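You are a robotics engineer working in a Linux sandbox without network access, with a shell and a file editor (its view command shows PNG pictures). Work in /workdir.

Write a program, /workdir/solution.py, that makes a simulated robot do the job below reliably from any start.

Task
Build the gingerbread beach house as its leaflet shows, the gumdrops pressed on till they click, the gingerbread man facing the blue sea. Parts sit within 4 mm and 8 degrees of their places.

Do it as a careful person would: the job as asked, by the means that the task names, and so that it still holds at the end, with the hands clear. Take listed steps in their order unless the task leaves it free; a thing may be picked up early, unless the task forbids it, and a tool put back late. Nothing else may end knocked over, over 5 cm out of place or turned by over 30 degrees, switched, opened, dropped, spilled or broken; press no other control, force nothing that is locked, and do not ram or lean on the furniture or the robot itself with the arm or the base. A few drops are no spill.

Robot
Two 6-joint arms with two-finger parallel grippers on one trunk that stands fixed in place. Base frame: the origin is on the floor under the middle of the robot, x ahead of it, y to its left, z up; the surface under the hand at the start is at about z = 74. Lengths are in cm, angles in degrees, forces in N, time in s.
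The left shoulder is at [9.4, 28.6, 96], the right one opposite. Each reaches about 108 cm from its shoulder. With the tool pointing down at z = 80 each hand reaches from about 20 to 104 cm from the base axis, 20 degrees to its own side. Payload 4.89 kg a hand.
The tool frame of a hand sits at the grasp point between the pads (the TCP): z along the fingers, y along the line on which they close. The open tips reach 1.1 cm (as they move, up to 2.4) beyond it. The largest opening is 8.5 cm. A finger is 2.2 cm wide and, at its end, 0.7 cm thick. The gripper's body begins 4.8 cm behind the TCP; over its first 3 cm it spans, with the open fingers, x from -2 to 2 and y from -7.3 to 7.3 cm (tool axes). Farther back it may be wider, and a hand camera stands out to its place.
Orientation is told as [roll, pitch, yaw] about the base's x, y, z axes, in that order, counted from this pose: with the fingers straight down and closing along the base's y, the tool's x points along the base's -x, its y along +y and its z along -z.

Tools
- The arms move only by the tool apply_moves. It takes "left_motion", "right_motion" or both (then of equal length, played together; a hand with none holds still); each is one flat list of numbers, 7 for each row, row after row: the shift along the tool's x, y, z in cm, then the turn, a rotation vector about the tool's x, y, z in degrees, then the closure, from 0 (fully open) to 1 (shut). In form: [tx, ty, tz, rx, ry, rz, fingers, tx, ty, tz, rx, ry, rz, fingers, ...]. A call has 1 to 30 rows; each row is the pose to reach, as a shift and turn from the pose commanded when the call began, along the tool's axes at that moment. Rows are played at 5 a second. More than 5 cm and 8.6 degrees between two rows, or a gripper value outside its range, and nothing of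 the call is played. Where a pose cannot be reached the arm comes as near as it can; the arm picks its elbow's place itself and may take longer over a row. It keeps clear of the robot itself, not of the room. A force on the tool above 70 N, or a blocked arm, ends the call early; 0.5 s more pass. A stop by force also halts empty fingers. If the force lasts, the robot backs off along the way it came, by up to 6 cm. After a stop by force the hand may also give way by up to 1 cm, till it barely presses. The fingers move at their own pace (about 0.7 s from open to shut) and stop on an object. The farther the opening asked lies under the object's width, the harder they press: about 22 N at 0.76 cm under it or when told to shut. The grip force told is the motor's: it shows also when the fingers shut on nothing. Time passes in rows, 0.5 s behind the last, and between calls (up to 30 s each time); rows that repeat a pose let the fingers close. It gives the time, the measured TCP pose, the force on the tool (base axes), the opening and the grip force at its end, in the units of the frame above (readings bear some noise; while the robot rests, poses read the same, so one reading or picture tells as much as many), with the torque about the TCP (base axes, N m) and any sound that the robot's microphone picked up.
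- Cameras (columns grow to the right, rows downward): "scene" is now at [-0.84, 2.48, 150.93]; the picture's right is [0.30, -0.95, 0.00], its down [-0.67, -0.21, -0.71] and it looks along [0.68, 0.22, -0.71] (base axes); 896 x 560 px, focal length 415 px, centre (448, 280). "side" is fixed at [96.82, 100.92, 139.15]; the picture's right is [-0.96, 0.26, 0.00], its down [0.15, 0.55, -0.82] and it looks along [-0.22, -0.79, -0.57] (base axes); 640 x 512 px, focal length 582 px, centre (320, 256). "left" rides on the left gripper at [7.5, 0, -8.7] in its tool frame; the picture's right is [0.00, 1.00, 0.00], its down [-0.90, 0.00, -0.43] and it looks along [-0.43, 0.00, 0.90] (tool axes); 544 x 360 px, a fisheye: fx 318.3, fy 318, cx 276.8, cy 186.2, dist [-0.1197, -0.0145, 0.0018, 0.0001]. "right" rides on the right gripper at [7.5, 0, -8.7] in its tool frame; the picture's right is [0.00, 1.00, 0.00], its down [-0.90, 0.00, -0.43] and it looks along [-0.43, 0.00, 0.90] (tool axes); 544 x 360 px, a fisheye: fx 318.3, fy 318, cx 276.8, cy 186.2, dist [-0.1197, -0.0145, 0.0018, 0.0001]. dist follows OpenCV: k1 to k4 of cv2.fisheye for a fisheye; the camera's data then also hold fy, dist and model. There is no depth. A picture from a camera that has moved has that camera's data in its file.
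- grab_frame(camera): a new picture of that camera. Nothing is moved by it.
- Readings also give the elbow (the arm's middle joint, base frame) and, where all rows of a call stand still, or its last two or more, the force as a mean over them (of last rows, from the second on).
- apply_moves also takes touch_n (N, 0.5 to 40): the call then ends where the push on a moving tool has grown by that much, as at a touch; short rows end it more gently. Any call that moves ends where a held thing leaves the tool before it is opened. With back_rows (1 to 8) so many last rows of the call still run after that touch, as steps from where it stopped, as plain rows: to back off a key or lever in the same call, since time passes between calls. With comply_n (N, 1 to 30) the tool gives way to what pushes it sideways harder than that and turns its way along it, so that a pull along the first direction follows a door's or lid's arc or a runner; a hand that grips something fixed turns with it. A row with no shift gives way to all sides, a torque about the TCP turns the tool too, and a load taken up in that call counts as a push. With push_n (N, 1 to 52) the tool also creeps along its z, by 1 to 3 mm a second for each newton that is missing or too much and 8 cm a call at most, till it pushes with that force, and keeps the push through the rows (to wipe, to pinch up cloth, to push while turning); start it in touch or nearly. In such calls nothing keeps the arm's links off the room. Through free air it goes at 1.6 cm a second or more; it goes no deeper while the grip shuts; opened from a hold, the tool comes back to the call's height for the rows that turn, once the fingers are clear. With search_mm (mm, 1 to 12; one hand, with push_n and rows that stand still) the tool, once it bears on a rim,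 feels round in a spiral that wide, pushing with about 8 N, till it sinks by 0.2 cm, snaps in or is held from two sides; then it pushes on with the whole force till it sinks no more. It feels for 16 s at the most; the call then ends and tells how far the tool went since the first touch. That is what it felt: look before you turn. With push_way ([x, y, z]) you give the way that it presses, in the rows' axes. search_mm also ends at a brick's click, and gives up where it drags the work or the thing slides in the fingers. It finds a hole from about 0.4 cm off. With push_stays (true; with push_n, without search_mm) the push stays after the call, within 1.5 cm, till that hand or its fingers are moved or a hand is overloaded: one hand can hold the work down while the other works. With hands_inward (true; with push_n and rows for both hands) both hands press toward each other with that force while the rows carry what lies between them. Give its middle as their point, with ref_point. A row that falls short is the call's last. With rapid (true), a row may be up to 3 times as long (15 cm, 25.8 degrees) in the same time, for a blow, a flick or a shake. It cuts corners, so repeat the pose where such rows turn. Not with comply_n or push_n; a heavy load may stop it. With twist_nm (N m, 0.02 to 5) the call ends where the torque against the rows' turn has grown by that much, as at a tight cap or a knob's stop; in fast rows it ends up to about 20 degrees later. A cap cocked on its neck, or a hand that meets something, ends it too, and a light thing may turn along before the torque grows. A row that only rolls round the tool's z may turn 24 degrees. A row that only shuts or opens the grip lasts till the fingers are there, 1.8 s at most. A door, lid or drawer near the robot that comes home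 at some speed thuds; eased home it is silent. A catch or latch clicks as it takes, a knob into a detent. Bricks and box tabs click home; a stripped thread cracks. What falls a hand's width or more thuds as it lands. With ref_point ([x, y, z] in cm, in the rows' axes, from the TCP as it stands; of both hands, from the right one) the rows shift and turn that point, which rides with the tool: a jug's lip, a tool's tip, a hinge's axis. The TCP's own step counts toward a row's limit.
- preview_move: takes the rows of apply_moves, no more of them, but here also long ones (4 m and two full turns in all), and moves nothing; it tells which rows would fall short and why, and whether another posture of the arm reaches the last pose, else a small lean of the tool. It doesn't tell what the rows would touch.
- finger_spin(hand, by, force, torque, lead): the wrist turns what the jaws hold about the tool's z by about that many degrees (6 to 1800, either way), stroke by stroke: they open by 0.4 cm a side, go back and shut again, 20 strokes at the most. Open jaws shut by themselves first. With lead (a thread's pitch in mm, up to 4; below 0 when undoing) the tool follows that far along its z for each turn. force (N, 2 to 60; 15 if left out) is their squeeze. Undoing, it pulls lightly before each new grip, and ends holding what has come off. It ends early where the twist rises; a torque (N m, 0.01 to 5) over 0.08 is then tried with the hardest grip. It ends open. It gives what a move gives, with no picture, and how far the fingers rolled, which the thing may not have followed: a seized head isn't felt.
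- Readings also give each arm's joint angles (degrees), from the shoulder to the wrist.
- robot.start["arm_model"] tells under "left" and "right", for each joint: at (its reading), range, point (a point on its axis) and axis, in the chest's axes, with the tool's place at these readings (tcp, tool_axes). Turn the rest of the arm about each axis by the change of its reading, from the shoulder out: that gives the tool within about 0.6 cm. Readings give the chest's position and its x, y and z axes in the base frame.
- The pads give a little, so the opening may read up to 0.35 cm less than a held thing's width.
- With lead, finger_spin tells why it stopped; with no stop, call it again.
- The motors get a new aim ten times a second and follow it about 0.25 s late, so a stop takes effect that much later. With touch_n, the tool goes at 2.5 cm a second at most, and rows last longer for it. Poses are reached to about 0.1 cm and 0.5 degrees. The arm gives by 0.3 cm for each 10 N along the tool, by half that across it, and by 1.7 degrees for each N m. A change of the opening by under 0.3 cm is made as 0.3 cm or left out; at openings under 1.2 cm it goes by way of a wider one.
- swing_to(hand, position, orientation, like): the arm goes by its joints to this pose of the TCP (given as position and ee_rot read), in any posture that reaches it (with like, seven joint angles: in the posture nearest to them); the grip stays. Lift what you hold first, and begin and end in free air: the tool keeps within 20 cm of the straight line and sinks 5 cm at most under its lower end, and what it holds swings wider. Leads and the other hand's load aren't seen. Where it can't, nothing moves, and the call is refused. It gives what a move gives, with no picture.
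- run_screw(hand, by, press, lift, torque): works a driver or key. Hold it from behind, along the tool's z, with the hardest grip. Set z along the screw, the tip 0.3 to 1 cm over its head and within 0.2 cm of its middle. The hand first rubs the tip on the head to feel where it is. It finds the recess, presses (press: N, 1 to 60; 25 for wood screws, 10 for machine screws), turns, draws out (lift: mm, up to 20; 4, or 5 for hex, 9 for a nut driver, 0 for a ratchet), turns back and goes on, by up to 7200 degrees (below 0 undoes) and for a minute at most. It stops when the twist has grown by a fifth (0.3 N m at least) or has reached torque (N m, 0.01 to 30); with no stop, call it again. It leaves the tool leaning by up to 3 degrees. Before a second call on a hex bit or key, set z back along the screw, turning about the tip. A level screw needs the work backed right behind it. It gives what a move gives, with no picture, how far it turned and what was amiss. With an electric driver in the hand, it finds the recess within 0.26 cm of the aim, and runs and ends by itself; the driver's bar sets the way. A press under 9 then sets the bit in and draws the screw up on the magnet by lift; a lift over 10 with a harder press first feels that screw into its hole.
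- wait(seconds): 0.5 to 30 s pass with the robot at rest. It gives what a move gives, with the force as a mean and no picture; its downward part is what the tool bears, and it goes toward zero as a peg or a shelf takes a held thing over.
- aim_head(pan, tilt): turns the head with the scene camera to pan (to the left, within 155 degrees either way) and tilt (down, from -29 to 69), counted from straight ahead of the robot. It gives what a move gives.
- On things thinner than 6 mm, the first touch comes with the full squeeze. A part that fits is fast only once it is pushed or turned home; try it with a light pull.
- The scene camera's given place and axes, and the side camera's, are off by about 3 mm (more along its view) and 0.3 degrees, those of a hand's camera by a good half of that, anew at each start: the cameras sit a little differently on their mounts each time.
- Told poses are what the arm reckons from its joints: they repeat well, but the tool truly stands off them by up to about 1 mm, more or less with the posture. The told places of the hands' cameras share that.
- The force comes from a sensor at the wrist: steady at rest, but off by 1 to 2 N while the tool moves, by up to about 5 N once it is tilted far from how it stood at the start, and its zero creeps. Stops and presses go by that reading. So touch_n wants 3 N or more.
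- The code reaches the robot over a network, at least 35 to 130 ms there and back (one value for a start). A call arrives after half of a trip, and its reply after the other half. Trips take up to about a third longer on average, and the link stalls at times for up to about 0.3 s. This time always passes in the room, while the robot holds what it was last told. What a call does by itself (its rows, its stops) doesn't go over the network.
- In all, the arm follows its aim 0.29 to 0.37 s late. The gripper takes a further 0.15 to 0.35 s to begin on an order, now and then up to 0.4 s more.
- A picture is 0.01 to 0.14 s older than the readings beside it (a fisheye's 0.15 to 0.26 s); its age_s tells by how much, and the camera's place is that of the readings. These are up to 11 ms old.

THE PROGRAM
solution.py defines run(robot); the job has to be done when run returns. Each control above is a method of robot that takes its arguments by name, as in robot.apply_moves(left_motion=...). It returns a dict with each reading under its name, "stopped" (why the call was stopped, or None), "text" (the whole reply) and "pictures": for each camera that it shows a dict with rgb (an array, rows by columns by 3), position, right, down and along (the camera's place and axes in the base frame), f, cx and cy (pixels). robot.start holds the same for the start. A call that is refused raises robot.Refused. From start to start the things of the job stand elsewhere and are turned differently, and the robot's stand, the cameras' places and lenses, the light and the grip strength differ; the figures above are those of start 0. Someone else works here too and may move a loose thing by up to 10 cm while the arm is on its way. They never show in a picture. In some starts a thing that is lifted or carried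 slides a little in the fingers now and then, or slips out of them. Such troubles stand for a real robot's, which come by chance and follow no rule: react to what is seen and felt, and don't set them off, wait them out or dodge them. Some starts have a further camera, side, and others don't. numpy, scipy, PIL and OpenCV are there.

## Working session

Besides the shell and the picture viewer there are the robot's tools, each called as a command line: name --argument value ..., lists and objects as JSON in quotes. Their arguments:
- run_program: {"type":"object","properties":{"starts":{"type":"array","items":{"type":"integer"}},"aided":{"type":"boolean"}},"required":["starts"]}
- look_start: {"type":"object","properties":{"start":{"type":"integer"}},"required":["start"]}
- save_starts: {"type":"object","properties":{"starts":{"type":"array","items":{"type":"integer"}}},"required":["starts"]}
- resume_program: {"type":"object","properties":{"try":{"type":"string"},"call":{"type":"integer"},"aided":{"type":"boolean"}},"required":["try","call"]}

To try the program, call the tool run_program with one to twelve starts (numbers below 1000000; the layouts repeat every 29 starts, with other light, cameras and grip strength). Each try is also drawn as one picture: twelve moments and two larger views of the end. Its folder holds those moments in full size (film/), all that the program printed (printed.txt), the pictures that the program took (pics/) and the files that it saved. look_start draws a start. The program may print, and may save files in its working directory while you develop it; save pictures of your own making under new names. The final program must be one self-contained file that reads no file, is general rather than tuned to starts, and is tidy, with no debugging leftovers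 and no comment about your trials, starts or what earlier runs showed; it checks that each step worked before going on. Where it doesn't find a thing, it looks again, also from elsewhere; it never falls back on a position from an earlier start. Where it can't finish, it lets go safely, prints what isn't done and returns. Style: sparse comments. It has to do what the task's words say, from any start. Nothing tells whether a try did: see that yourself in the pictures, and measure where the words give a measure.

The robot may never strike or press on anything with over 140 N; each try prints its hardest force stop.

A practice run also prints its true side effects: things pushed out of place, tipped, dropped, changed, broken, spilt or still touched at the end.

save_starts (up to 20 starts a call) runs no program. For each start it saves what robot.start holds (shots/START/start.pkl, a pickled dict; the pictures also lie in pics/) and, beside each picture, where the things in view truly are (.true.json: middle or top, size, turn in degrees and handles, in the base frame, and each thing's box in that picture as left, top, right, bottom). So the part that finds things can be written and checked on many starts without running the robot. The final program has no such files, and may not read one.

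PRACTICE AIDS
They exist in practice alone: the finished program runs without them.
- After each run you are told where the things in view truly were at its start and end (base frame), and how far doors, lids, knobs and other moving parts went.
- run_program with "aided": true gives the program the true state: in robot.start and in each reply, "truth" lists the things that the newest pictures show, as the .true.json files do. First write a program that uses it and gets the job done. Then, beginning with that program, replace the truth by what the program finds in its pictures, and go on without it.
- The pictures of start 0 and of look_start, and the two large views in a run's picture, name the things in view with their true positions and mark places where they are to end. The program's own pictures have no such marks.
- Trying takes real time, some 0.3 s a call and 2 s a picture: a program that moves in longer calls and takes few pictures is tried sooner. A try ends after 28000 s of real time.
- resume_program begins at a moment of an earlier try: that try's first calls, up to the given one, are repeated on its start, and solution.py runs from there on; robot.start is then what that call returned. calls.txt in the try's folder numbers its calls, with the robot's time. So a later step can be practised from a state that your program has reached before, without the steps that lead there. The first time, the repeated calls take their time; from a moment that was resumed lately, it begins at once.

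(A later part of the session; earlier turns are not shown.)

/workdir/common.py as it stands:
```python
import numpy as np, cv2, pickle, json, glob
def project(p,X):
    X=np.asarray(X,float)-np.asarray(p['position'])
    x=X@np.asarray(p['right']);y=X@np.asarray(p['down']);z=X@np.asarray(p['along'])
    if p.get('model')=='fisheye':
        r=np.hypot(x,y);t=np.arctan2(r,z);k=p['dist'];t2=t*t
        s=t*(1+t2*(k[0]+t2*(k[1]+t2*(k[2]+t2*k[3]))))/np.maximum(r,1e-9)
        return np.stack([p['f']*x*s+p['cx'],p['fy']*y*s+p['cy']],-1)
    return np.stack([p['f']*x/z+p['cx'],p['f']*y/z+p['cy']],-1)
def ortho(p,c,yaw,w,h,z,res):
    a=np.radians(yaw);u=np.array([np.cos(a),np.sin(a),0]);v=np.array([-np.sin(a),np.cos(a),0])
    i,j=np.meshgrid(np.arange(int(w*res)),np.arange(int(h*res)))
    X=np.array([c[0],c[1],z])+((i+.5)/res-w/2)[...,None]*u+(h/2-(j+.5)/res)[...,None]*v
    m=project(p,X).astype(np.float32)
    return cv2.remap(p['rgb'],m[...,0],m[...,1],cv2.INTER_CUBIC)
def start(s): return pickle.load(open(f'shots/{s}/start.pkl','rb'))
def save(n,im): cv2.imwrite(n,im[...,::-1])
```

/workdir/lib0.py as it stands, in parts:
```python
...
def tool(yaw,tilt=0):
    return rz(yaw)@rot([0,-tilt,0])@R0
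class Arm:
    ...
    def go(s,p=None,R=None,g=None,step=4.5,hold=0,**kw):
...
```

run_program --starts '[0]' --aided true

```text
start 0: the program ran to its end; ended at 40 s after 40 calls; force stops 0; side effects: none; picture: runs/003_start0/film.png
truly, at the start (base frame, cm): candy stilt middle [59.9, 22.8, 77.9], turned -135.0 degrees; candy stilt middle [56.5, 19.4, 77.9], turned -135.0 degrees; candy stilt middle [53.1, 16.1, 77.9], turned -135.0 degrees; candy stilt middle [49.7, 12.7, 77.9], turned -135.0 degrees; gingerbread deck middle [106.4, 33.7, 76.0], turned 125.0 degrees; gingerbread gable middle [100.5, 44.5, 79.8], turned -135.0 degrees; gingerbread wall middle [94.0, 51.0, 77.6], turned -135.0 degrees; gingerbread roof middle [81.9, 40.3, 75.8], turned -135.0 degrees; gingerbread gable middle [97.2, 47.7, 79.8], turned -135.0 degrees; gingerbread wall middle [90.7, 54.2, 77.6], turned -135.0 degrees; gingerbread roof middle [75.4, 33.8, 75.8], turned -135.0 degrees; ridge candy middle [87.1, 45.5, 76.2], turned -135.0 degrees; palm trunk middle [61.3, 3.0, 81.6], turned -135.0 degrees; palm top middle [74.0, 8.3, 75.6], turned -54.0 degrees; cookie surfboard middle [62.6, 15.9, 78.6], turned -135.0 degrees; gingerbread man middle [56.4, 9.8, 78.3], turned -135.0 degrees
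truly, at the end (base frame, cm): candy stilt middle [59.9, 22.8, 77.9], turned -135.0 degrees; candy stilt middle [56.5, 19.4, 77.9], turned -135.0 degrees; candy stilt middle [53.1, 16.1, 77.9], turned -135.0 degrees; candy stilt middle [49.7, 12.7, 77.9], turned -135.0 degrees; gingerbread deck middle [106.4, 33.7, 76.0], turned 125.0 degrees; gingerbread gable middle [100.5, 44.5, 79.8], turned -135.0 degrees; gingerbread wall middle [94.0, 51.0, 77.6], turned -135.0 degrees; gingerbread roof middle [81.9, 40.3, 75.8], turned -135.0 degrees; gingerbread gable middle [97.2, 47.7, 79.8], turned -135.0 degrees; gingerbread wall middle [90.7, 54.2, 77.6], turned -135.0 degrees; gingerbread roof middle [75.4, 33.8, 75.8], turned -135.0 degrees; ridge candy middle [87.1, 45.5, 76.2], turned -135.0 degrees; palm trunk middle [61.3, 3.0, 81.6], turned -135.0 degrees; palm top middle [74.0, 8.3, 75.6], turned -54.0 degrees; cookie surfboard middle [62.6, 15.9, 78.6], turned -135.0 degrees; gingerbread man middle [56.4, 9.8, 78.3], turned -135.0 degrees
ze': [8.4, 0.6, 5.5], 'yaw': -135.0, 'tilt': 0, 'foot_top_z': [74.9, 80.4]}, {'name': 'gingerbread roof', 'centre': [75.4, 33.8, 75.8], 'size': [5.9, 8.8, 1.9], 'yaw': -135.0, 'tilt': 0, 'foot_top_z': [74.9, 76.8]}, {'name': 'ridge candy', 'centre': [87.1, 45.5, 76.2], 'size': [0.9, 8.8, 0.9], 'yaw': -135.0, 'tilt': 0, 'foot_top_z': [75.7, 76.6]}, {'name': 'palm trunk', 'centre': [61.3, 3.0, 81.6], 'size': [1.2, 1.2, 13.4], 'yaw': -135.0, 'tilt': 0, 'foot_top_z': [74.9, 88.3]}, {'name': 'palm top', 'centre': [74.0, 8.3, 75.6], 'size': [6.6, 5.7, 1.5], 'yaw': -54.0, 'tilt': 0, 'foot_top_z': [74.9, 76.4]}, {'name': 'cookie surfboard', 'centre': [62.6, 15.9, 78.6], 'size': [2.6, 0.6, 7.5], 'yaw': -135.0, 'tilt': 0, 'foot_top_z':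 [74.9, 82.4]}, {'name': 'gingerbread man', 'centre': [56.4, 9.8, 78.3], 'size': [4.4, 0.6, 6.5], 'yaw': -135.0, 'tilt': 0, 'foot_top_z': [75.1, 81.6]}]}
go [84. 20. 95.] -> [84.02 19.99 95.  ] [0.1 0.1 0. ] None [0.0, 0.6, 0.1] 8.51 7.0 []
go [ 90.  20. 100.] -> [ 89.96  20.   100.03] [0.2 0.  0.1] None [-1.0, -0.7, 0.2] 8.51 9.3 []
go [ 82.  12. 100.] -> [ 82.03  12.02 100.  ] [ 0.3 -0.   0.2] None [-0.3, -1.1, 0.3] 8.51 11.1 []
go [95. 22. 92.] -> [95.03 22.04 92.01] [0.2 0.  0.1] None [-1.0, -1.2, 0.2] 8.51 13.2 []
go [88. 14. 92.] -> [87.97 14.03 92.01] [ 0.3 -0.   0.2] None [-0.6, -1.0, 0.8] 8.51 14.9 []
go [81.  7. 92.] -> [80.98  7.02 92.03] [ 0.3 -0.   0.2] None [-0.2, -1.0, 0.3] 8.51 16.7 []
go [85. 20. 98.] -> [84.97 19.99 98.  ] [0. 0. 0.] None [-0.1, 0.1, 0.2] 8.51 19.0 []
go [58. 20. 86.] -> [57.98 20.04 86.01] [0. 0. 0.] None [0.6, 0.1, 0.6] 8.51 21.6 []
go [61. 13. 88.] -> [61.   13.02 87.98] [0. 0. 0.] None [-0.4, 0.4, 0.1] 8.51 23.1 []
go [72.  8. 92.] -> [71.98  8.02 91.97] [0. 0. 0.] None [-0.5, 0.1, 0.0] 8.51 24.8 []
go [72.  8. 82.] -> [71.97  8.01 82.01] [0. 0. 0.] None [0.1, 0.3, 0.4] 8.51 26.5 []
go [72.  8. 95.] -> [71.95  8.   95.01] [0. 0. 0.] None [-0.2, -0.1, 0.0] 8.51 28.3 []
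go [82. 40. 95.] -> [81.99 40.04 95.03] [0. 0. 0.] None [-0.1, 0.5, 0.2] 8.51 31.0 []
go [82. 40. 82.] -> [81.95 39.99 82.01] [0. 0. 0.] None [0.2, 0.1, 0.7] 8.51 32.8 []
go [82. 40. 92.] -> [81.94 39.98 92.01] [0. 0. 0.] None [0.0, 0.2, 0.2] 8.51 34.5 []
go [92. 52. 88.] -> [91.96 52.07 88.01] [ 0.2 -0.1 -0.1] None [-0.5, -0.2, 0.1] 8.51 36.4 []
go [98. 46. 90.] -> [97.97 46.01 90.03] [0.1 0.1 0. ] None [-0.6, -0.5, 0.1] 8.51 38.0 []
go [102.  36.  92.] -> [101.96  36.    92.05] [-0.2 -0.2  0.2] None [-0.8, -0.7, -1.8] 8.51 40.1 []
```

```bash
cd /workdir; ls runs/003_start0 runs/003_start0/pics runs/003_start0/film; head -c 3500 runs/003_start0/printed.txt; echo; head -8 runs/003_start0/calls.txt; python3 - <<'E'
from common import *
P=pickle.load(open('runs/003_start0/P.pkl','rb'))
names=set()
for p in P:
    for t in p[1]: names.add(t['name'])
print(names)
up=lambda i,f=2:cv2.resize(P[i][0]['rgb'],None,fx=f,fy=f,interpolation=cv2.INTER_CUBIC)
save('v/a.png',np.vstack([np.hstack([up(3,1.7),up(4,1.7)]),np.hstack([up(5,1.7),up(6,1.7)]),np.hstack([up(7,1.7),up(8,1.7)])]))
save('v/b.png',np.vstack([np.hstack([up(9,1.7),up(10,1.7)]),np.hstack([up(12,1.7),up(15,1.7)]),np.hstack([up(17,1.7),up(19,1.7)])]))
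E
```

```text
runs/003_start0:
P.pkl
calls.txt
film
film.png
pics
printed.txt
solution.py

runs/003_start0/film:
00_0s.png
01_5s.png
02_5s.png
03_11s.png
04_17s.png
05_23s.png
06_23s.png
07_28s.png
08_34s.png
09_40s.png
10_40s.png
11_40s.png

runs/003_start0/pics:
000_left.json
000_left.png
000_right.json
000_right.png
000_scene.json
000_scene.png
000_side.json
000_side.png
003_left.json
003_left.png
004_scene.json
004_scene.png
006_left.json
006_left.png
008_left.json
008_left.png
011_left.json
011_left.png
013_left.json
013_left.png
015_left.json
015_left.png
018_left.json
018_left.png
020_left.json
020_left.png
022_left.json
022_left.png
025_left.json
025_left.png
027_left.json
027_left.png
029_left.json
029_left.png
032_left.json
032_left.png
034_left.json
034_left.png
036_left.json
036_left.png
039_left.json
039_left.png
041_left.json
041_left.png
043_left.json
043_left.png
046_left.json
046_left.png
go [ 45. -35. 110.] -> [ 44.93 -34.97 109.97] [ 0.2 -0.2  0. ] None [-0.4, -0.3, 0.4] 8.51 2.3 []
go [ 62.  25. 100.] -> [ 62.01  25.   100.  ] [0.1 0.1 0. ] None [0.2, 0.2, 0.2] 8.51 4.6 []
clock: 4.6
left_position: [62.01, 25.0, 100.0]
left_ee_rot: [0.0, 0.1, -45.0]
left_force: [0.2, 0.2, 0.2]
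left_mean force: [0.46, -0.13, 0.4]
left_wrist_torque: [-0.05, 0.02, 0.02]
left_grip_width: 8.51
left_finger_force: 0.1
left_joint angles: [3.7, 13.7, 0.0, 95.8, 109.4, 90.1, -41.3]
left_elbow: [16.02, 40.6, 137.3]
right_position: [44.95, -34.98, 109.96]
right_ee_rot: [0.1, 0.0, 0.1]
right_force: [-0.6, 0.2, 0.1]
right_mean force: [-0.29, 0.12, 0.05]
right_wrist_torque: [-0.01, -0.07, -0.01]
right_grip_width: 8.51
right_finger_force: 0.1
right_joint angles: [-9.6, -16.2, 0.0, 110.1, 93.8, 89.9, -9.7]
right_elbow: [-5.59, -39.31, 136.8]
left joints allow a turn about the tool's z of: [130.0, -210.0]
chest position: [-0.0, 0.0, 95.99]
chest axes: [[1.0, -0.0001, 0.0], [0.0001, 1.0, 0.0], [0.0, 0.0, 1.0]]
head pan, tilt: [17.7, 44.8]
{'stopped': None, 'clock': 4.6, 'left_position': [62.01, 25.0, 100.0], 'left_ee_rot': [0.0, 0.1, -45.0], 'left_force': [0.2, 0.2, 0.2], 'left_mean force': [0.46, -0.13, 0.4], 'left_wrist_torque': [-0.05, 0.02, 0.02], 'left_grip_width': 8.51, 'left_finger_force': 0.1, 'left_joint angles': [3.7, 13.7, 0.0, 95.8, 109.4, 90.1, -41.3], 'left_elbow': [16.02, 40.6, 137.3], 'right_position': [44.95, -34.98, 109.96], 'right_ee_rot': [0.1, 0.0, 0.1], 'right_force': [-0.6, 0.2, 0.1], 'right_mean force': [-0.29, 0.12, 0.05], 'right_wrist_torque': [-0.01, -0.07, -0.01], 'right_grip_width': 8.51, 'right_finger_force': 0.1, 'right_joint angles': [-9.6, -16.2, 0.0, 110.1, 93.8, 89.9, -9.7], 'right_elbow': [-5.59, -39.31, 136.8], "left joints allow a turn about the tool's z of": [130.0, -210.0], 'chest position': [-0.0, 0.0, 95.99], 'chest axes': [[1.0, -0.0001, 0.0], [0.0001, 1.0, 0.0], [0.0, 0.0, 1.0]], 'head pan, tilt': [17.7, 44.8], 'truth': [{'name': 'candy stilt', 'centre': [59.9, 22.8, 77.9], 'size': [1.4, 1.4, 6.0], 'yaw': -135.0, 'tilt': 0, 'foot_top_z':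 [74.9, 80.9]}, {'name': 'candy stilt', 'centre': [56.5, 19.4, 77.9], 'size': [1.4, 1.4, 6.0], 'yaw': -135.0, 'tilt': 0, 'foot_top_z': [74.9, 80.9]}, {'name': 'candy stilt', 'centre': [53.1, 16.1, 77.9], 'size': [1.4, 1.4, 6.0], 'yaw': -135.0, 'tilt': 0, 'foot_top_z': [74.9, 80.9]}, {'name': 'candy stilt', 'centre': [49.7, 12.7, 77.9], 'size': [1.4, 1.4, 6.0], 'yaw': -135.0, 'tilt': 0, 'foot_top_z': [74.9, 80.9]}, {'name': 'gingerbread deck', 'centre': [106.4, 33.7, 76.0], 'size': [14.0, 11.6, 2.2], 'yaw': 125.0, 'tilt': 0, 'foot_top_z': [74.9, 77.1]}, {'name': 'gingerbread gable', 'centre': [100.5, 44.5, 79.8], 'size': [11.6, 0.6, 9.5], 'yaw': -135.0, 'tilt': 0, 'foot_top_z': [75.1, 84.6]}, {'name': 'gingerbread wall', 'centre': [94.0, 51.0, 77.6], 'size': [8.4, 0.6, 5.5], 'yaw': -135.0, 'tilt': 0, 'foot_top_z': [74.9, 80.4]}, {'name': 'gingerbread roof', 'centre': [81.9, 40.3, 75.8], 'size': [5.9, 8.8, 1.9], 'yaw': -135.0, 'tilt': 0, 'foot_top_z': [74.9, 76.8]}, {'name': 'gingerbread gable', 'centre': [97.2, 47.7, 79.8], 'size': [11.6, 0.6, 9.5], 'yaw': -135.0, 'tilt': 0, 'foot_top_z': [75.1, 84.6]}, {'name': 'gingerbread wall', 'centre': [90.7, 54.2, 77.6], 'size': [8.4, 0.6, 5.5], 'yaw': -135.0, 'tilt': 0, 'foot_top_z': [74.9, 80.4]}, {'name': 'gingerbread roof', 'centre': [75.4, 33.8, 75.8], 'size': [5.9, 8.8, 1.9], 'yaw': -135.0, 'tilt': 0, 'foot_top_z': [74.9, 76.8]}, {'
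1 2.3 s apply_moves
2 4.6 s apply_moves
3 4.7 s grab_frame
4 4.7 s grab_frame
5 7.0 s apply_moves
6 7.0 s grab_frame
7 9.3 s apply_moves
8 9.4 s grab_frame
{'gingerbread man', 'cookie surfboard', 'gingerbread gable', 'candy stilt', 'gingerbread wall', 'gingerbread roof', 'palm trunk', 'ridge candy', 'palm top', 'gingerbread deck'}
```

View /workdir/v/a.png

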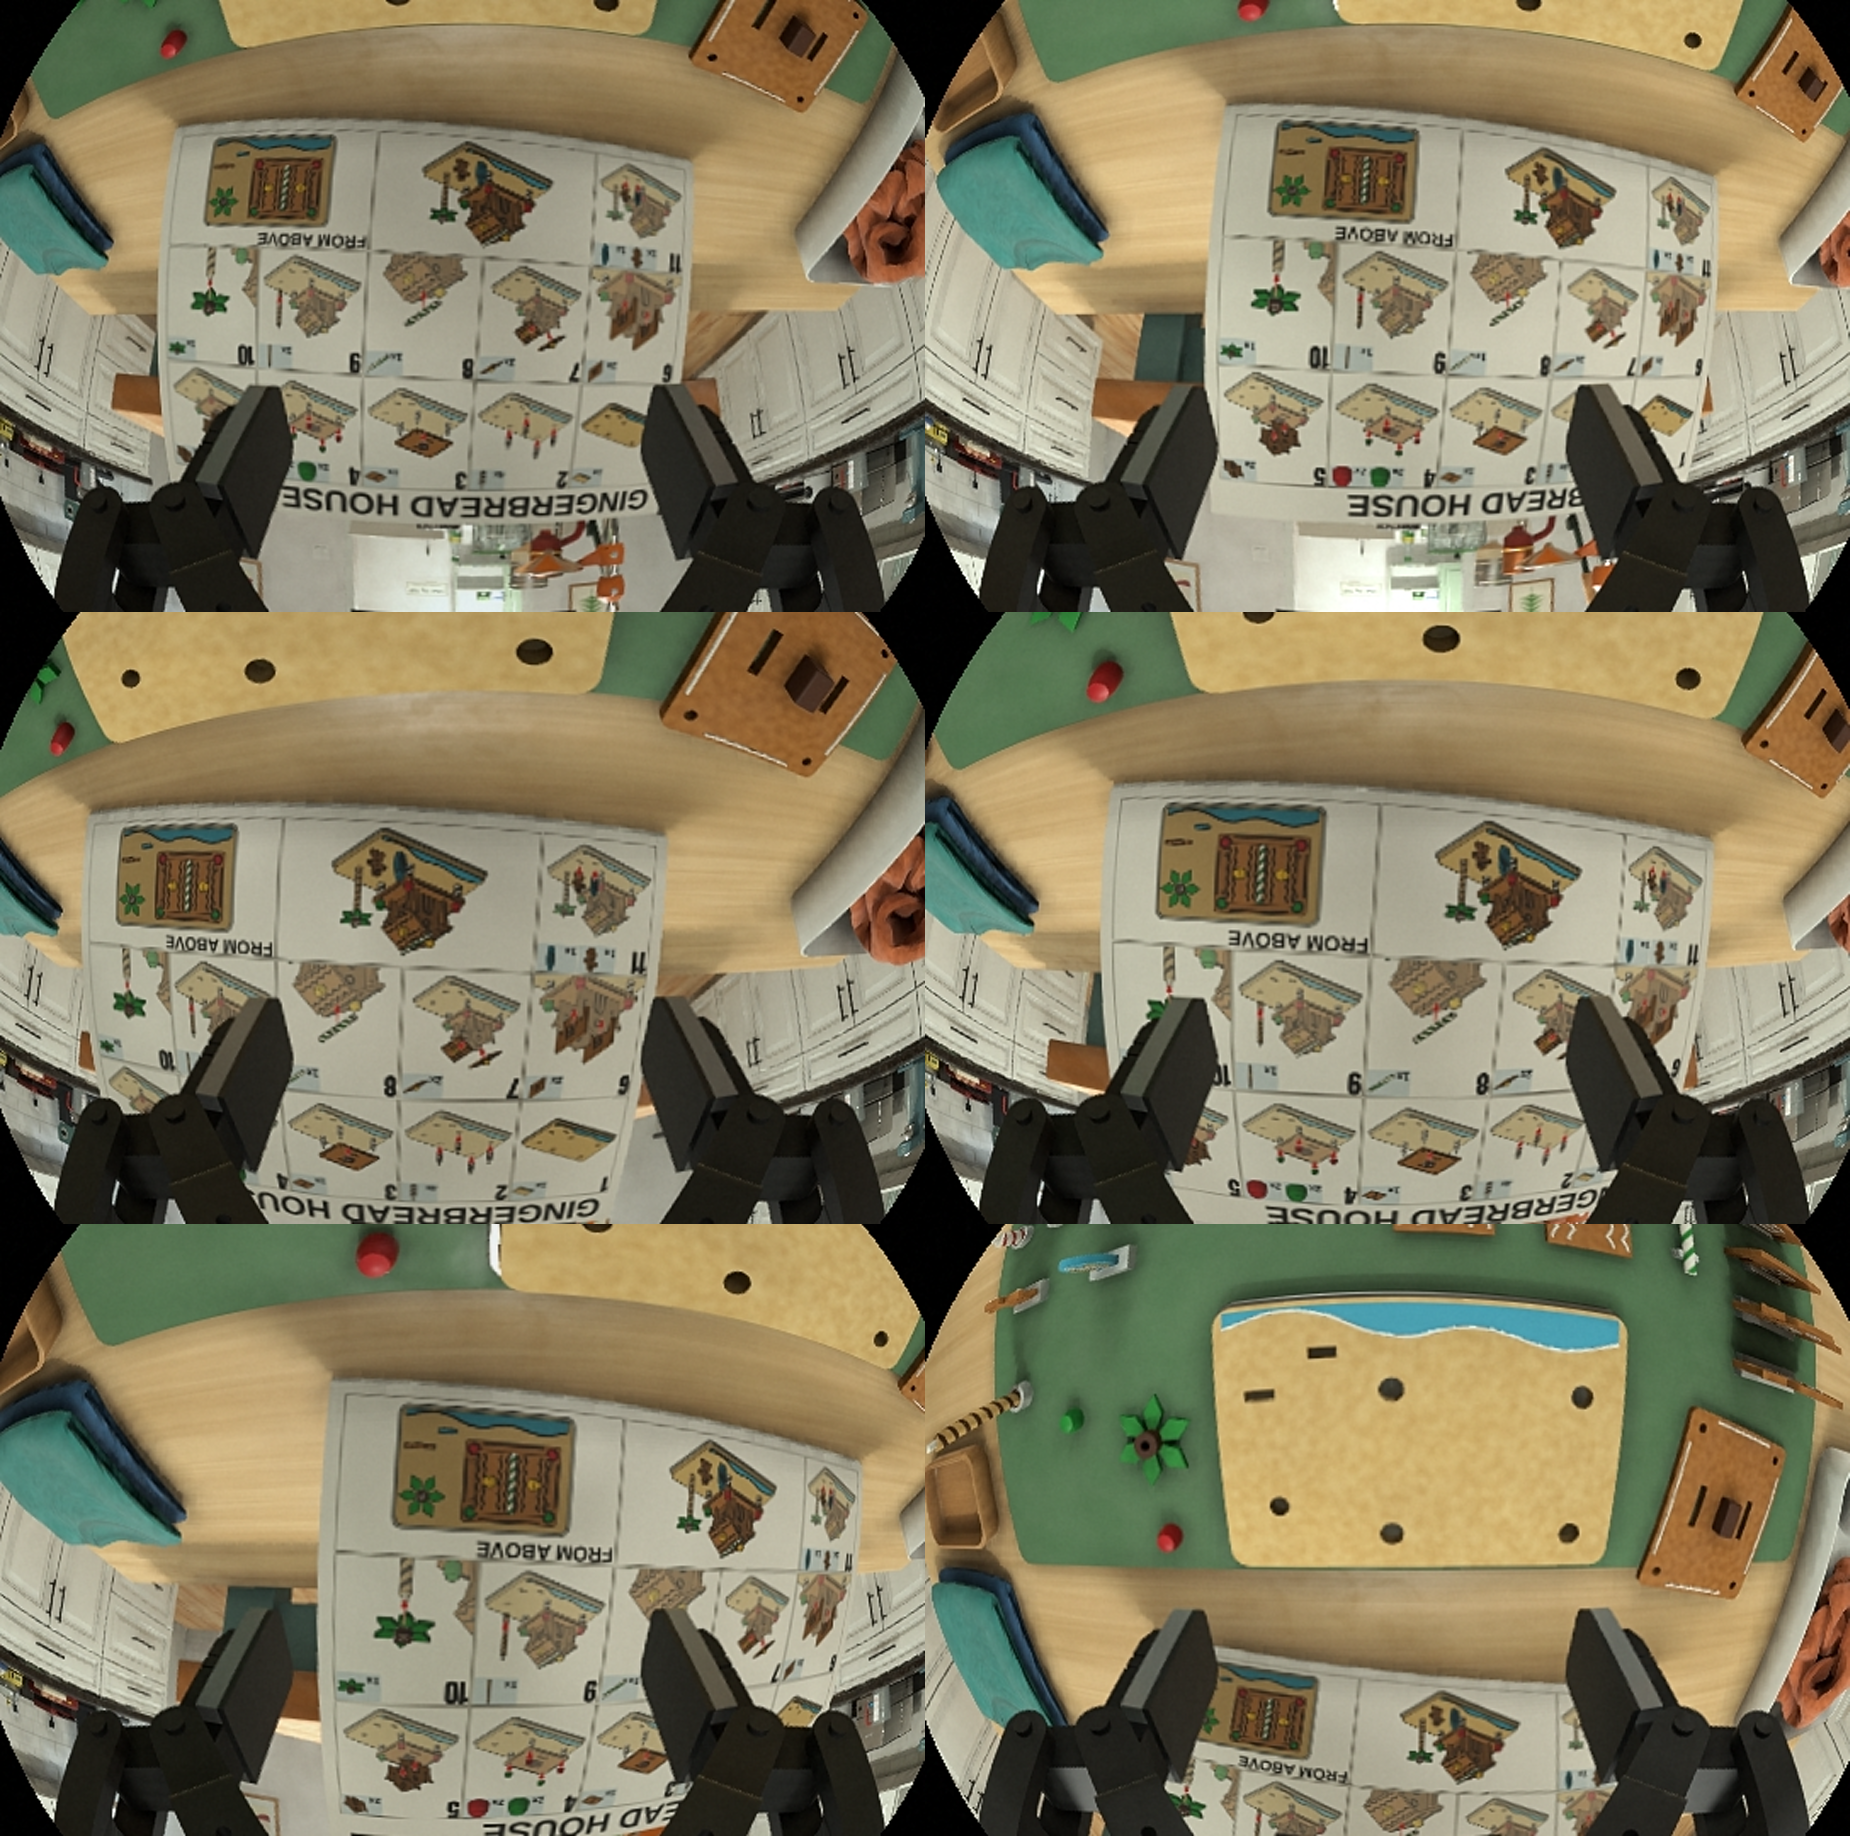

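View /workdir/v/b.png

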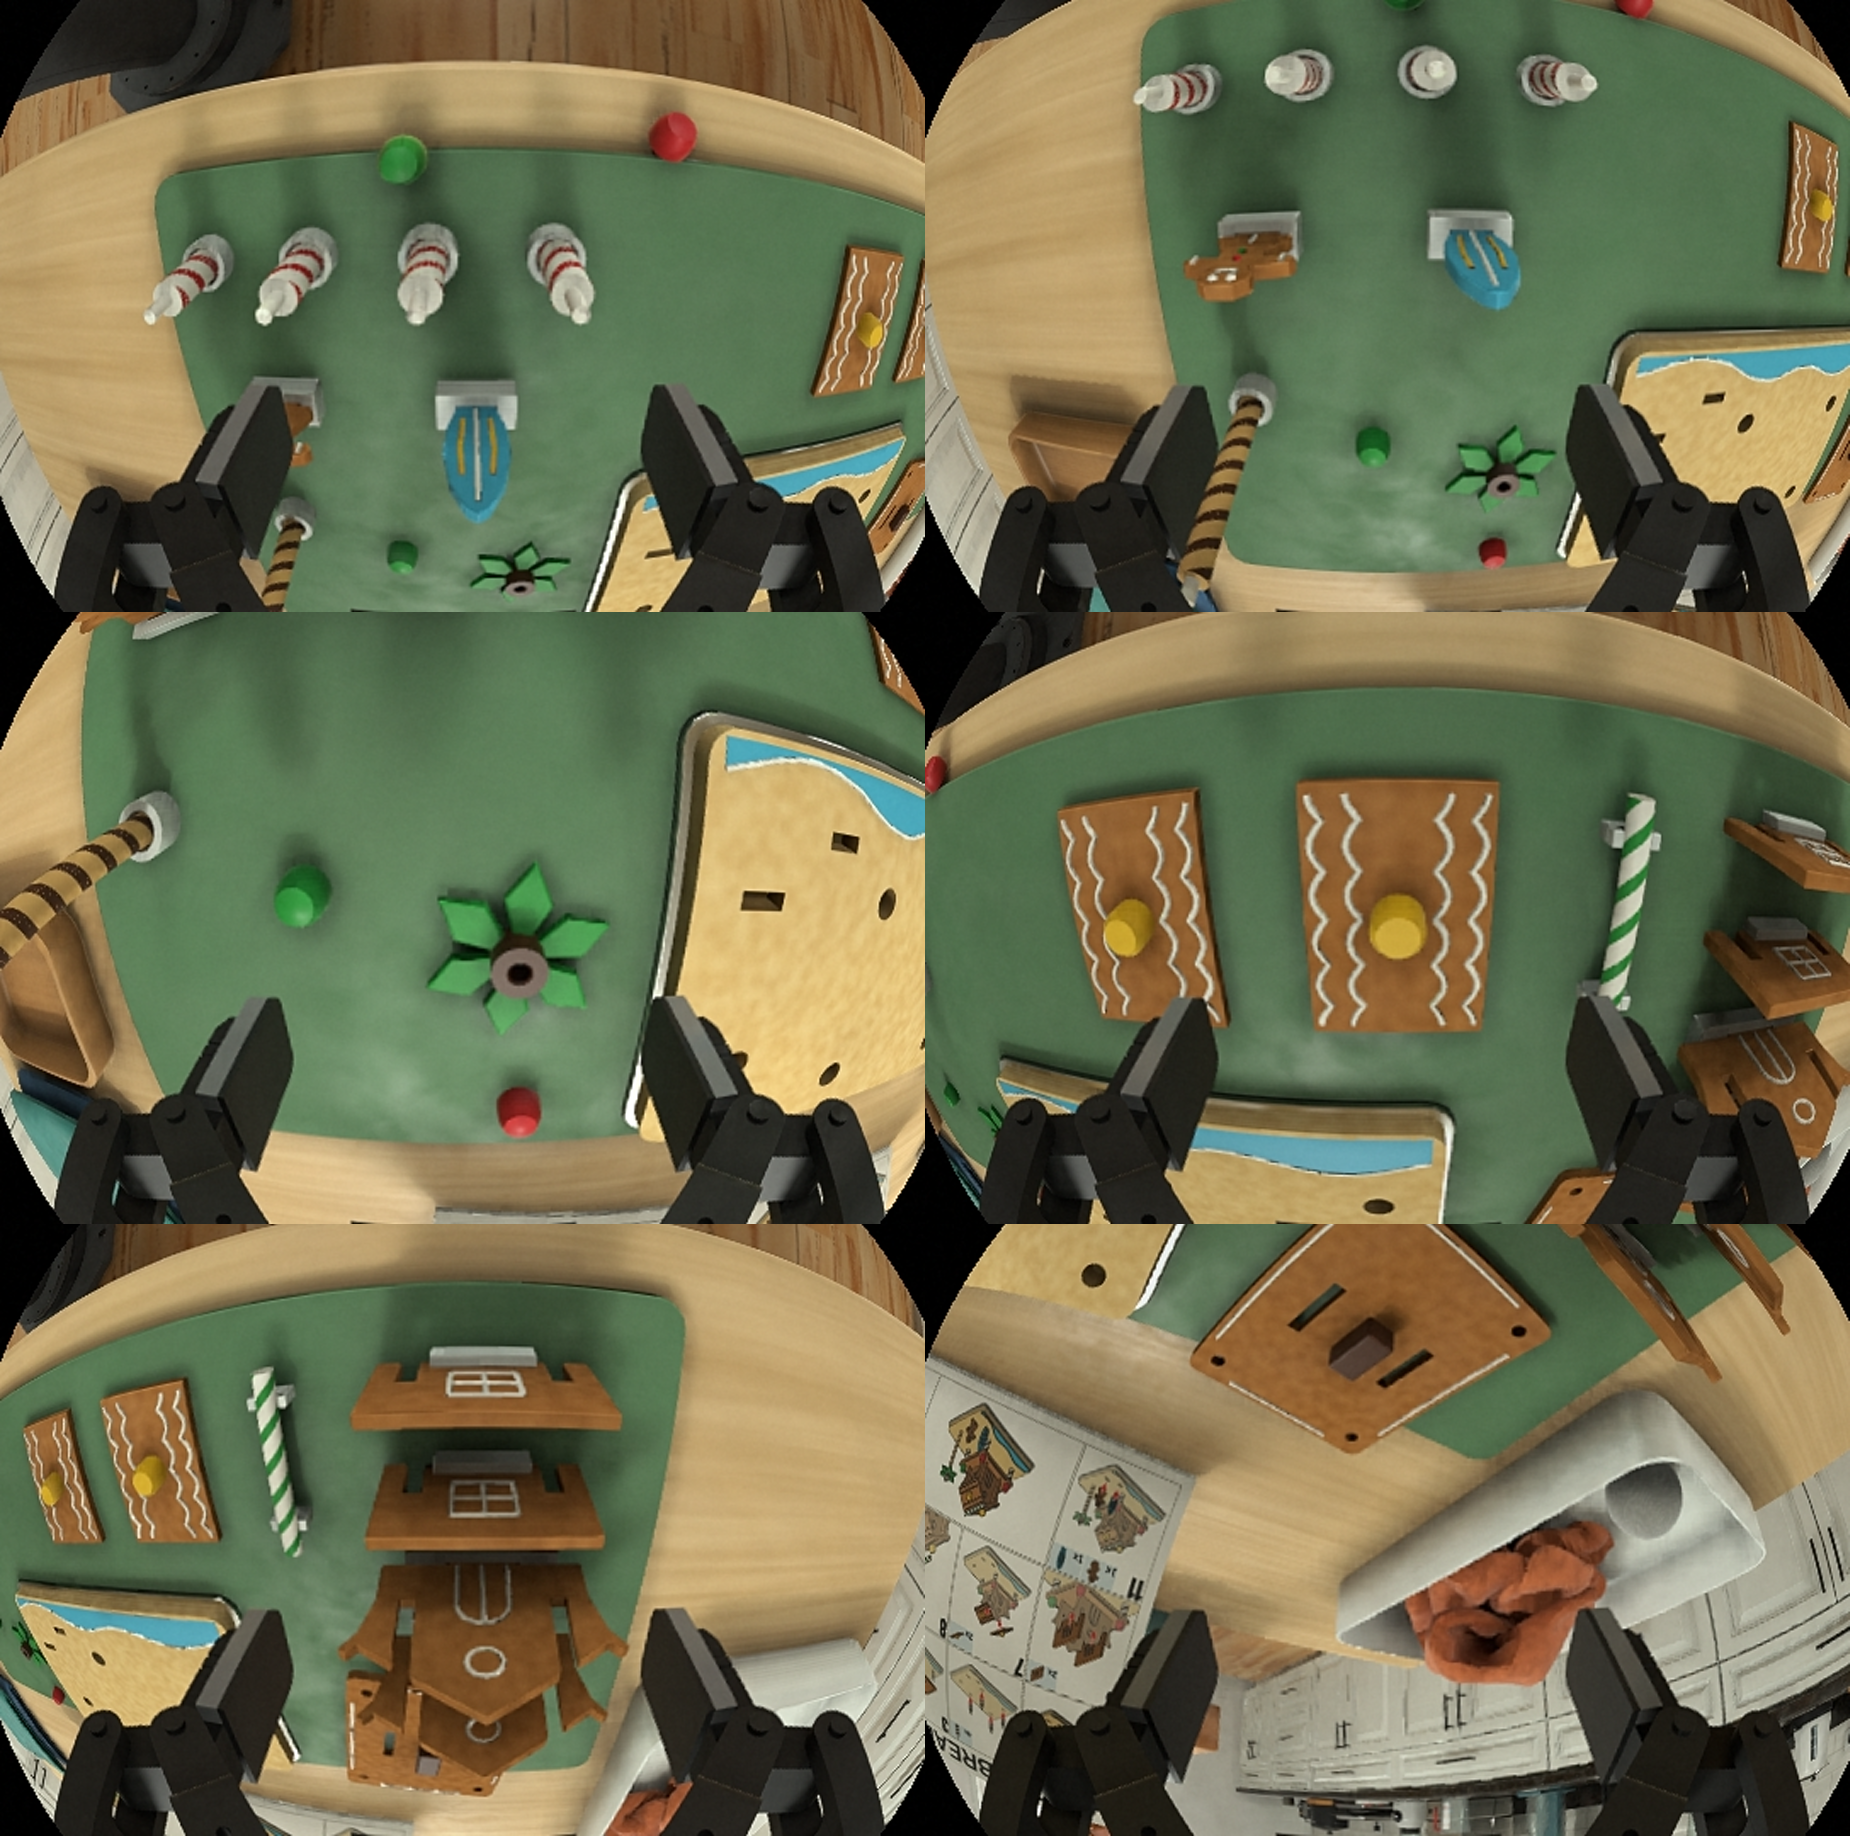

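View /workdir/runs/003_start0/film.png

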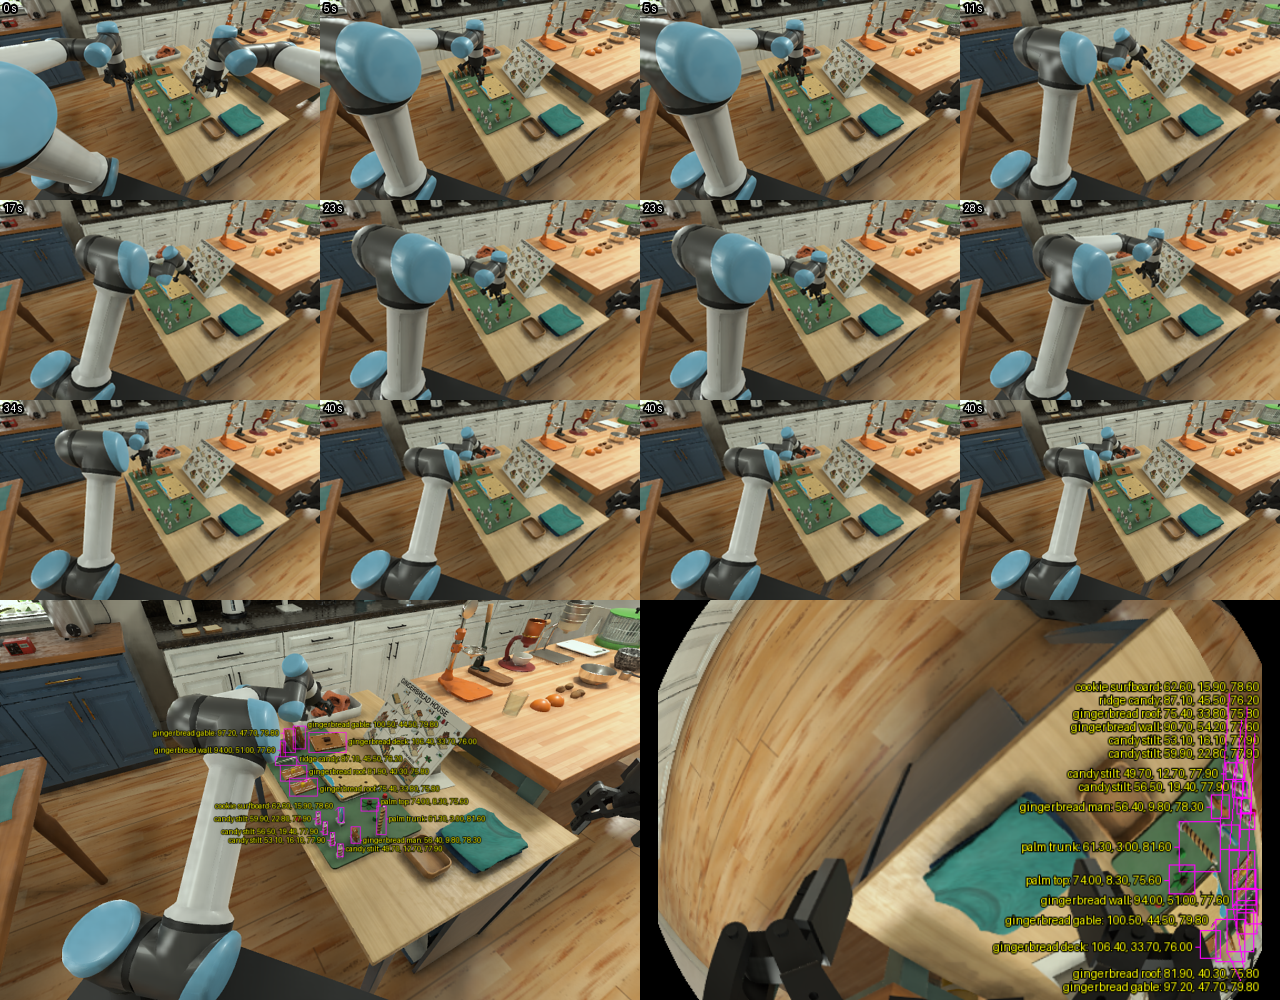

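```bash
cd /workdir; python3 - <<'E'
from common import *
for s in range(0,12):
    d=start(s)
    for c in ('left','right'):
        p=d['pictures'][c]; print(s,c,p['f'],p['fy'],p['cx'],p['cy'],p['dist'], end=' | ')
        from scipy.spatial.transform import Rotation as Rot
        R=Rot.from_euler('xyz',d[c+'_ee_rot'],degrees=True).as_matrix()@np.diag([-1.,1,-1])
        print(np.round(R.T@(p['position']-d[c+'_position']),2),np.round(R.T@p['along'],4))
E
cat >> lib0.py <<'E'
def kit(u,v,z):
    k=np.sqrt(.5);return np.array([80-k*u+k*v,25-k*u-k*v,z])
E
sed -i "s/^        print('go'.*/        LOG.write(' '.join(map(str,['go',np.round(p,2),'->',s.mp,np.round(rotvec(s.mR@R.T),1),o['stopped'],o[s.side+'_force'],o[s.side+'_wrist_torque'],o[s.side+'_grip_width'],o[s.side+'_finger_force'],o['clock']]))+'\\\\n');LOG.flush()/" lib0.py; sed -i "2a LOG=open('log.txt','w')" lib0.py
cat lib0.py > solution.py; cat >> solution.py <<'E'
def run(robot):
    L=Arm(robot);Rr=Arm(robot,'right')
    Rr.go([45,-35,110])
    P=[]
    def snap(c='left'):
        o=robot.grab_frame(camera=c);P.append((o['pictures'][c],o.get('truth'),L.mp,L.mR));return o
    L.go([62,25,100],tool(-45),hold=2)
    # base
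    for u,v,z,y,t in [(0,8,92,-45,0),(-6,10,85,-45,0),(5,10,85,-45,0),(0,8,90,0,0),(0,8,90,45,0),(0,6,88,90,0),(0,8,90,0,15),(0,8,90,-90,0),(0,8,90,-135,0),(0,6,88,-180,0),(0,6,88,-100,15),(-6,8,88,-45,-15),(0,4,82,-45,25)]:
        L.go(kit(u,v,z),tool(y,t),hold=2);snap()
    # leaflet 13..18
    for u,v,z,y,t in [(10,22,84,-45,30),(0,22,84,-45,30),(-10,22,84,-45,30),(-10,26,93,-45,40),(0,26,93,-45,40),(10,26,93,-45,40)]:
        L.go(kit(u,v,z),tool(y,t),hold=2);snap()
    L.go(kit(0,0,95),tool(-45,0))
    # walls 19..
    for u,v,z,y,t in [(-28,-20,90,-45,30),(-28,-20,78,-45,45),(-28,-12,88,-45,0),(-26,-6,90,-45,10),(-18,-5,86,30,30),(-16,-10,80,45,35),(-15,-12,90,-45,0),(-19,-9,80,-45,0),(-10,-9,80,-45,0),(-10,-9,80,-45,30),(-18,2,95,10,25),(-24,9,88,-10,20),(-24,12,86,-20,25),(0,0,97,-45,0),(20,-18,90,-45,30),(22,-19,78,-45,40),(22,-19,90,-45,0),(24,-8,86,-45,20),(18,0,96,-45,0),(18,0,96,-135,0),(18,0,96,-200,0),(18,-3,88,-215,25)]:
        L.go(kit(u,v,z),tool(y,t),hold=2);snap()
    pickle.dump(P,open('P.pkl','wb'))
E
```

```text
0 left 318.3 318.0 276.8 186.2 [-1.197e-01 -1.450e-02  1.800e-03  1.000e-04] | [ 7.56  0.02 -8.75] [-4.304e-01 -3.000e-04  9.028e-01]
0 right 318.3 318.0 276.8 186.2 [-1.197e-01 -1.450e-02  1.800e-03  1.000e-04] | [ 7.47  0.03 -8.65] [-0.4306 -0.0013  0.9025]
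1 left 318.3 318.0 276.8 186.2 [-1.197e-01 -1.450e-02  1.800e-03  1.000e-04] | [ 7.53 -0.02 -8.73] [-4.305e-01 -7.000e-04  9.026e-01]
1 right 318.3 318.0 276.8 186.2 [-1.197e-01 -1.450e-02  1.800e-03  1.000e-04] | [ 7.49  0.03 -8.67] [-4.311e-01 -7.000e-04  9.023e-01]
2 left 318.3 318.0 276.8 186.2 [-1.197e-01 -1.450e-02  1.800e-03  1.000e-04] | [ 7.57 -0.01 -8.74] [-0.43    0.001   0.9029]
2 right 318.3 318.0 276.8 186.2 [-1.197e-01 -1.450e-02  1.800e-03  1.000e-04] | [ 7.45 -0.   -8.63] [-4.309e-01 -4.000e-04  9.025e-01]
3 left 318.3 318.0 276.8 186.2 [-1.197e-01 -1.450e-02  1.800e-03  1.000e-04] | [ 7.49  0.01 -8.76] [-0.4314 -0.0021  0.9022]
3 right 318.3 318.0 276.8 186.2 [-1.197e-01 -1.450e-02  1.800e-03  1.000e-04] | [ 7.56 -0.04 -8.66] [-0.4305 -0.0019  0.9026]
4 left 318.3 318.0 276.8 186.2 [-1.197e-01 -1.450e-02  1.800e-03  1.000e-04] | [ 7.54  0.02 -8.77] [-4.290e-01 -9.000e-04  9.033e-01]
4 right 318.3 318.0 276.8 186.2 [-1.197e-01 -1.450e-02  1.800e-03  1.000e-04] | [ 7.46 -0.04 -8.68] [-4.292e-01 -3.000e-04  9.033e-01]
5 left 318.3 318.0 276.8 186.2 [-1.197e-01 -1.450e-02  1.800e-03  1.000e-04] | [ 7.53  0.05 -8.75] [-0.4309  0.      0.9024]
5 right 318.3 318.0 276.8 186.2 [-1.197e-01 -1.450e-02  1.800e-03  1.000e-04] | [ 7.47 -0.06 -8.65] [-0.4303  0.0011  0.9027]
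6 left 318.3 318.0 276.8 186.2 [-1.197e-01 -1.450e-02  1.800e-03  1.000e-04] | [ 7.54 -0.02 -8.73] [-4.286e-01 -9.000e-04  9.035e-01]
6 right 318.3 318.0 276.8 186.2 [-1.197e-01 -1.450e-02  1.800e-03  1.000e-04] | [ 7.45 -0.02 -8.65] [-0.4297 -0.001   0.903 ]
7 left 318.3 318.0 276.8 186.2 [-1.197e-01 -1.450e-02  1.800e-03  1.000e-04] | [ 7.45  0.03 -8.75] [-4.308e-01  5.000e-04  9.025e-01]
7 right 318.3 318.0 276.8 186.2 [-1.197e-01 -1.450e-02  1.800e-03  1.000e-04] | [ 7.54 -0.04 -8.67] [-4.304e-01 -8.000e-04  9.026e-01]
8 left 318.3 318.0 276.8 186.2 [-1.197e-01 -1.450e-02  1.800e-03  1.000e-04] | [ 7.5  -0.06 -8.78] [-4.308e-01  2.000e-04  9.025e-01]
8 right 318.3 318.0 276.8 186.2 [-1.197e-01 -1.450e-02  1.800e-03  1.000e-04] | [ 7.56  0.02 -8.65] [-0.4305 -0.0011  0.9026]
9 left 318.3 318.0 276.8 186.2 [-1.197e-01 -1.450e-02  1.800e-03  1.000e-04] | [ 7.47  0.03 -8.77] [-4.308e-01  6.000e-04  9.025e-01]
9 right 318.3 318.0 276.8 186.2 [-1.197e-01 -1.450e-02  1.800e-03  1.000e-04] | [ 7.51 -0.06 -8.68] [-0.4303  0.001   0.9026]
10 left 318.3 318.0 276.8 186.2 [-1.197e-01 -1.450e-02  1.800e-03  1.000e-04] | [ 7.5   0.05 -8.77] [-4.309e-01  6.000e-04  9.024e-01]
10 right 318.3 318.0 276.8 186.2 [-1.197e-01 -1.450e-02  1.800e-03  1.000e-04] | [ 7.48 -0.07 -8.66] [-0.4304  0.0012  0.9026]
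11 left 318.3 318.0 276.8 186.2 [-1.197e-01 -1.450e-02  1.800e-03  1.000e-04] | [ 7.46 -0.02 -8.76] [-4.297e-01 -9.000e-04  9.030e-01]
11 right 318.3 318.0 276.8 186.2 [-1.197e-01 -1.450e-02  1.800e-03  1.000e-04] | [ 7.56  0.01 -8.67] [-4.304e-01 -5.000e-04  9.027e-01]
```

run_program --starts '[3]' --aided true

```text
start 3: the program ran to its end; ended at 101 s after 85 calls; force stops 0; side effects: none; picture: runs/004_start3/film.png
truly, at the start (base frame, cm): candy stilt middle [59.9, 22.8, 77.9], turned -135.0 degrees; candy stilt middle [56.5, 19.4, 77.9], turned -135.0 degrees; candy stilt middle [53.1, 16.1, 77.9], turned -135.0 degrees; candy stilt middle [49.7, 12.7, 77.9], turned -135.0 degrees; gingerbread deck middle [106.3, 36.5, 76.0], turned -135.0 degrees; gingerbread gable middle [100.5, 44.5, 79.8], turned -135.0 degrees; gingerbread wall middle [94.0, 51.0, 77.6], turned -135.0 degrees; gingerbread roof middle [81.9, 40.3, 75.8], turned -135.0 degrees; gingerbread gable middle [97.2, 47.7, 79.8], turned -135.0 degrees; gingerbread wall middle [90.7, 54.2, 77.6], turned -135.0 degrees; gingerbread roof middle [75.4, 33.8, 75.8], turned -135.0 degrees; ridge candy middle [87.1, 45.5, 76.2], turned -135.0 degrees; palm trunk middle [61.3, 3.0, 81.6], turned -135.0 degrees; palm top middle [68.0, 9.8, 75.6], turned -135.0 degrees; cookie surfboard middle [62.6, 15.9, 78.6], turned -135.0 degrees; gingerbread man middle [56.4, 9.8, 78.3], turned -135.0 degrees
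truly, at the end (base frame, cm): candy stilt middle [59.9, 22.8, 77.9], turned -135.0 degrees; candy stilt middle [56.5, 19.4, 77.9], turned -135.0 degrees; candy stilt middle [53.1, 16.1, 77.9], turned -135.0 degrees; candy stilt middle [49.7, 12.7, 77.9], turned -135.0 degrees; gingerbread deck middle [106.3, 36.5, 76.0], turned -135.0 degrees; gingerbread gable middle [100.5, 44.5, 79.8], turned -135.0 degrees; gingerbread wall middle [94.4, 51.3, 77.6], turned -135.0 degrees; gingerbread roof middle [81.9, 40.3, 75.8], turned -135.0 degrees; gingerbread gable middle [97.2, 47.7, 79.8], turned -135.0 degrees; gingerbread wall middle [90.7, 54.2, 77.6], turned -135.0 degrees; gingerbread roof middle [75.4, 33.8, 75.8], turned -135.0 degrees; ridge candy middle [87.1, 45.5, 76.2], turned -135.0 degrees; palm trunk middle [61.3, 3.0, 81.6], turned -135.0 degrees; palm top middle [68.0, 9.8, 75.6], turned -135.0 degrees; cookie surfboard middle [62.6, 15.9, 78.6], turned -135.0 degrees; gingerbread man middle [56.4, 9.8, 78.3], turned -135.0 degrees
```

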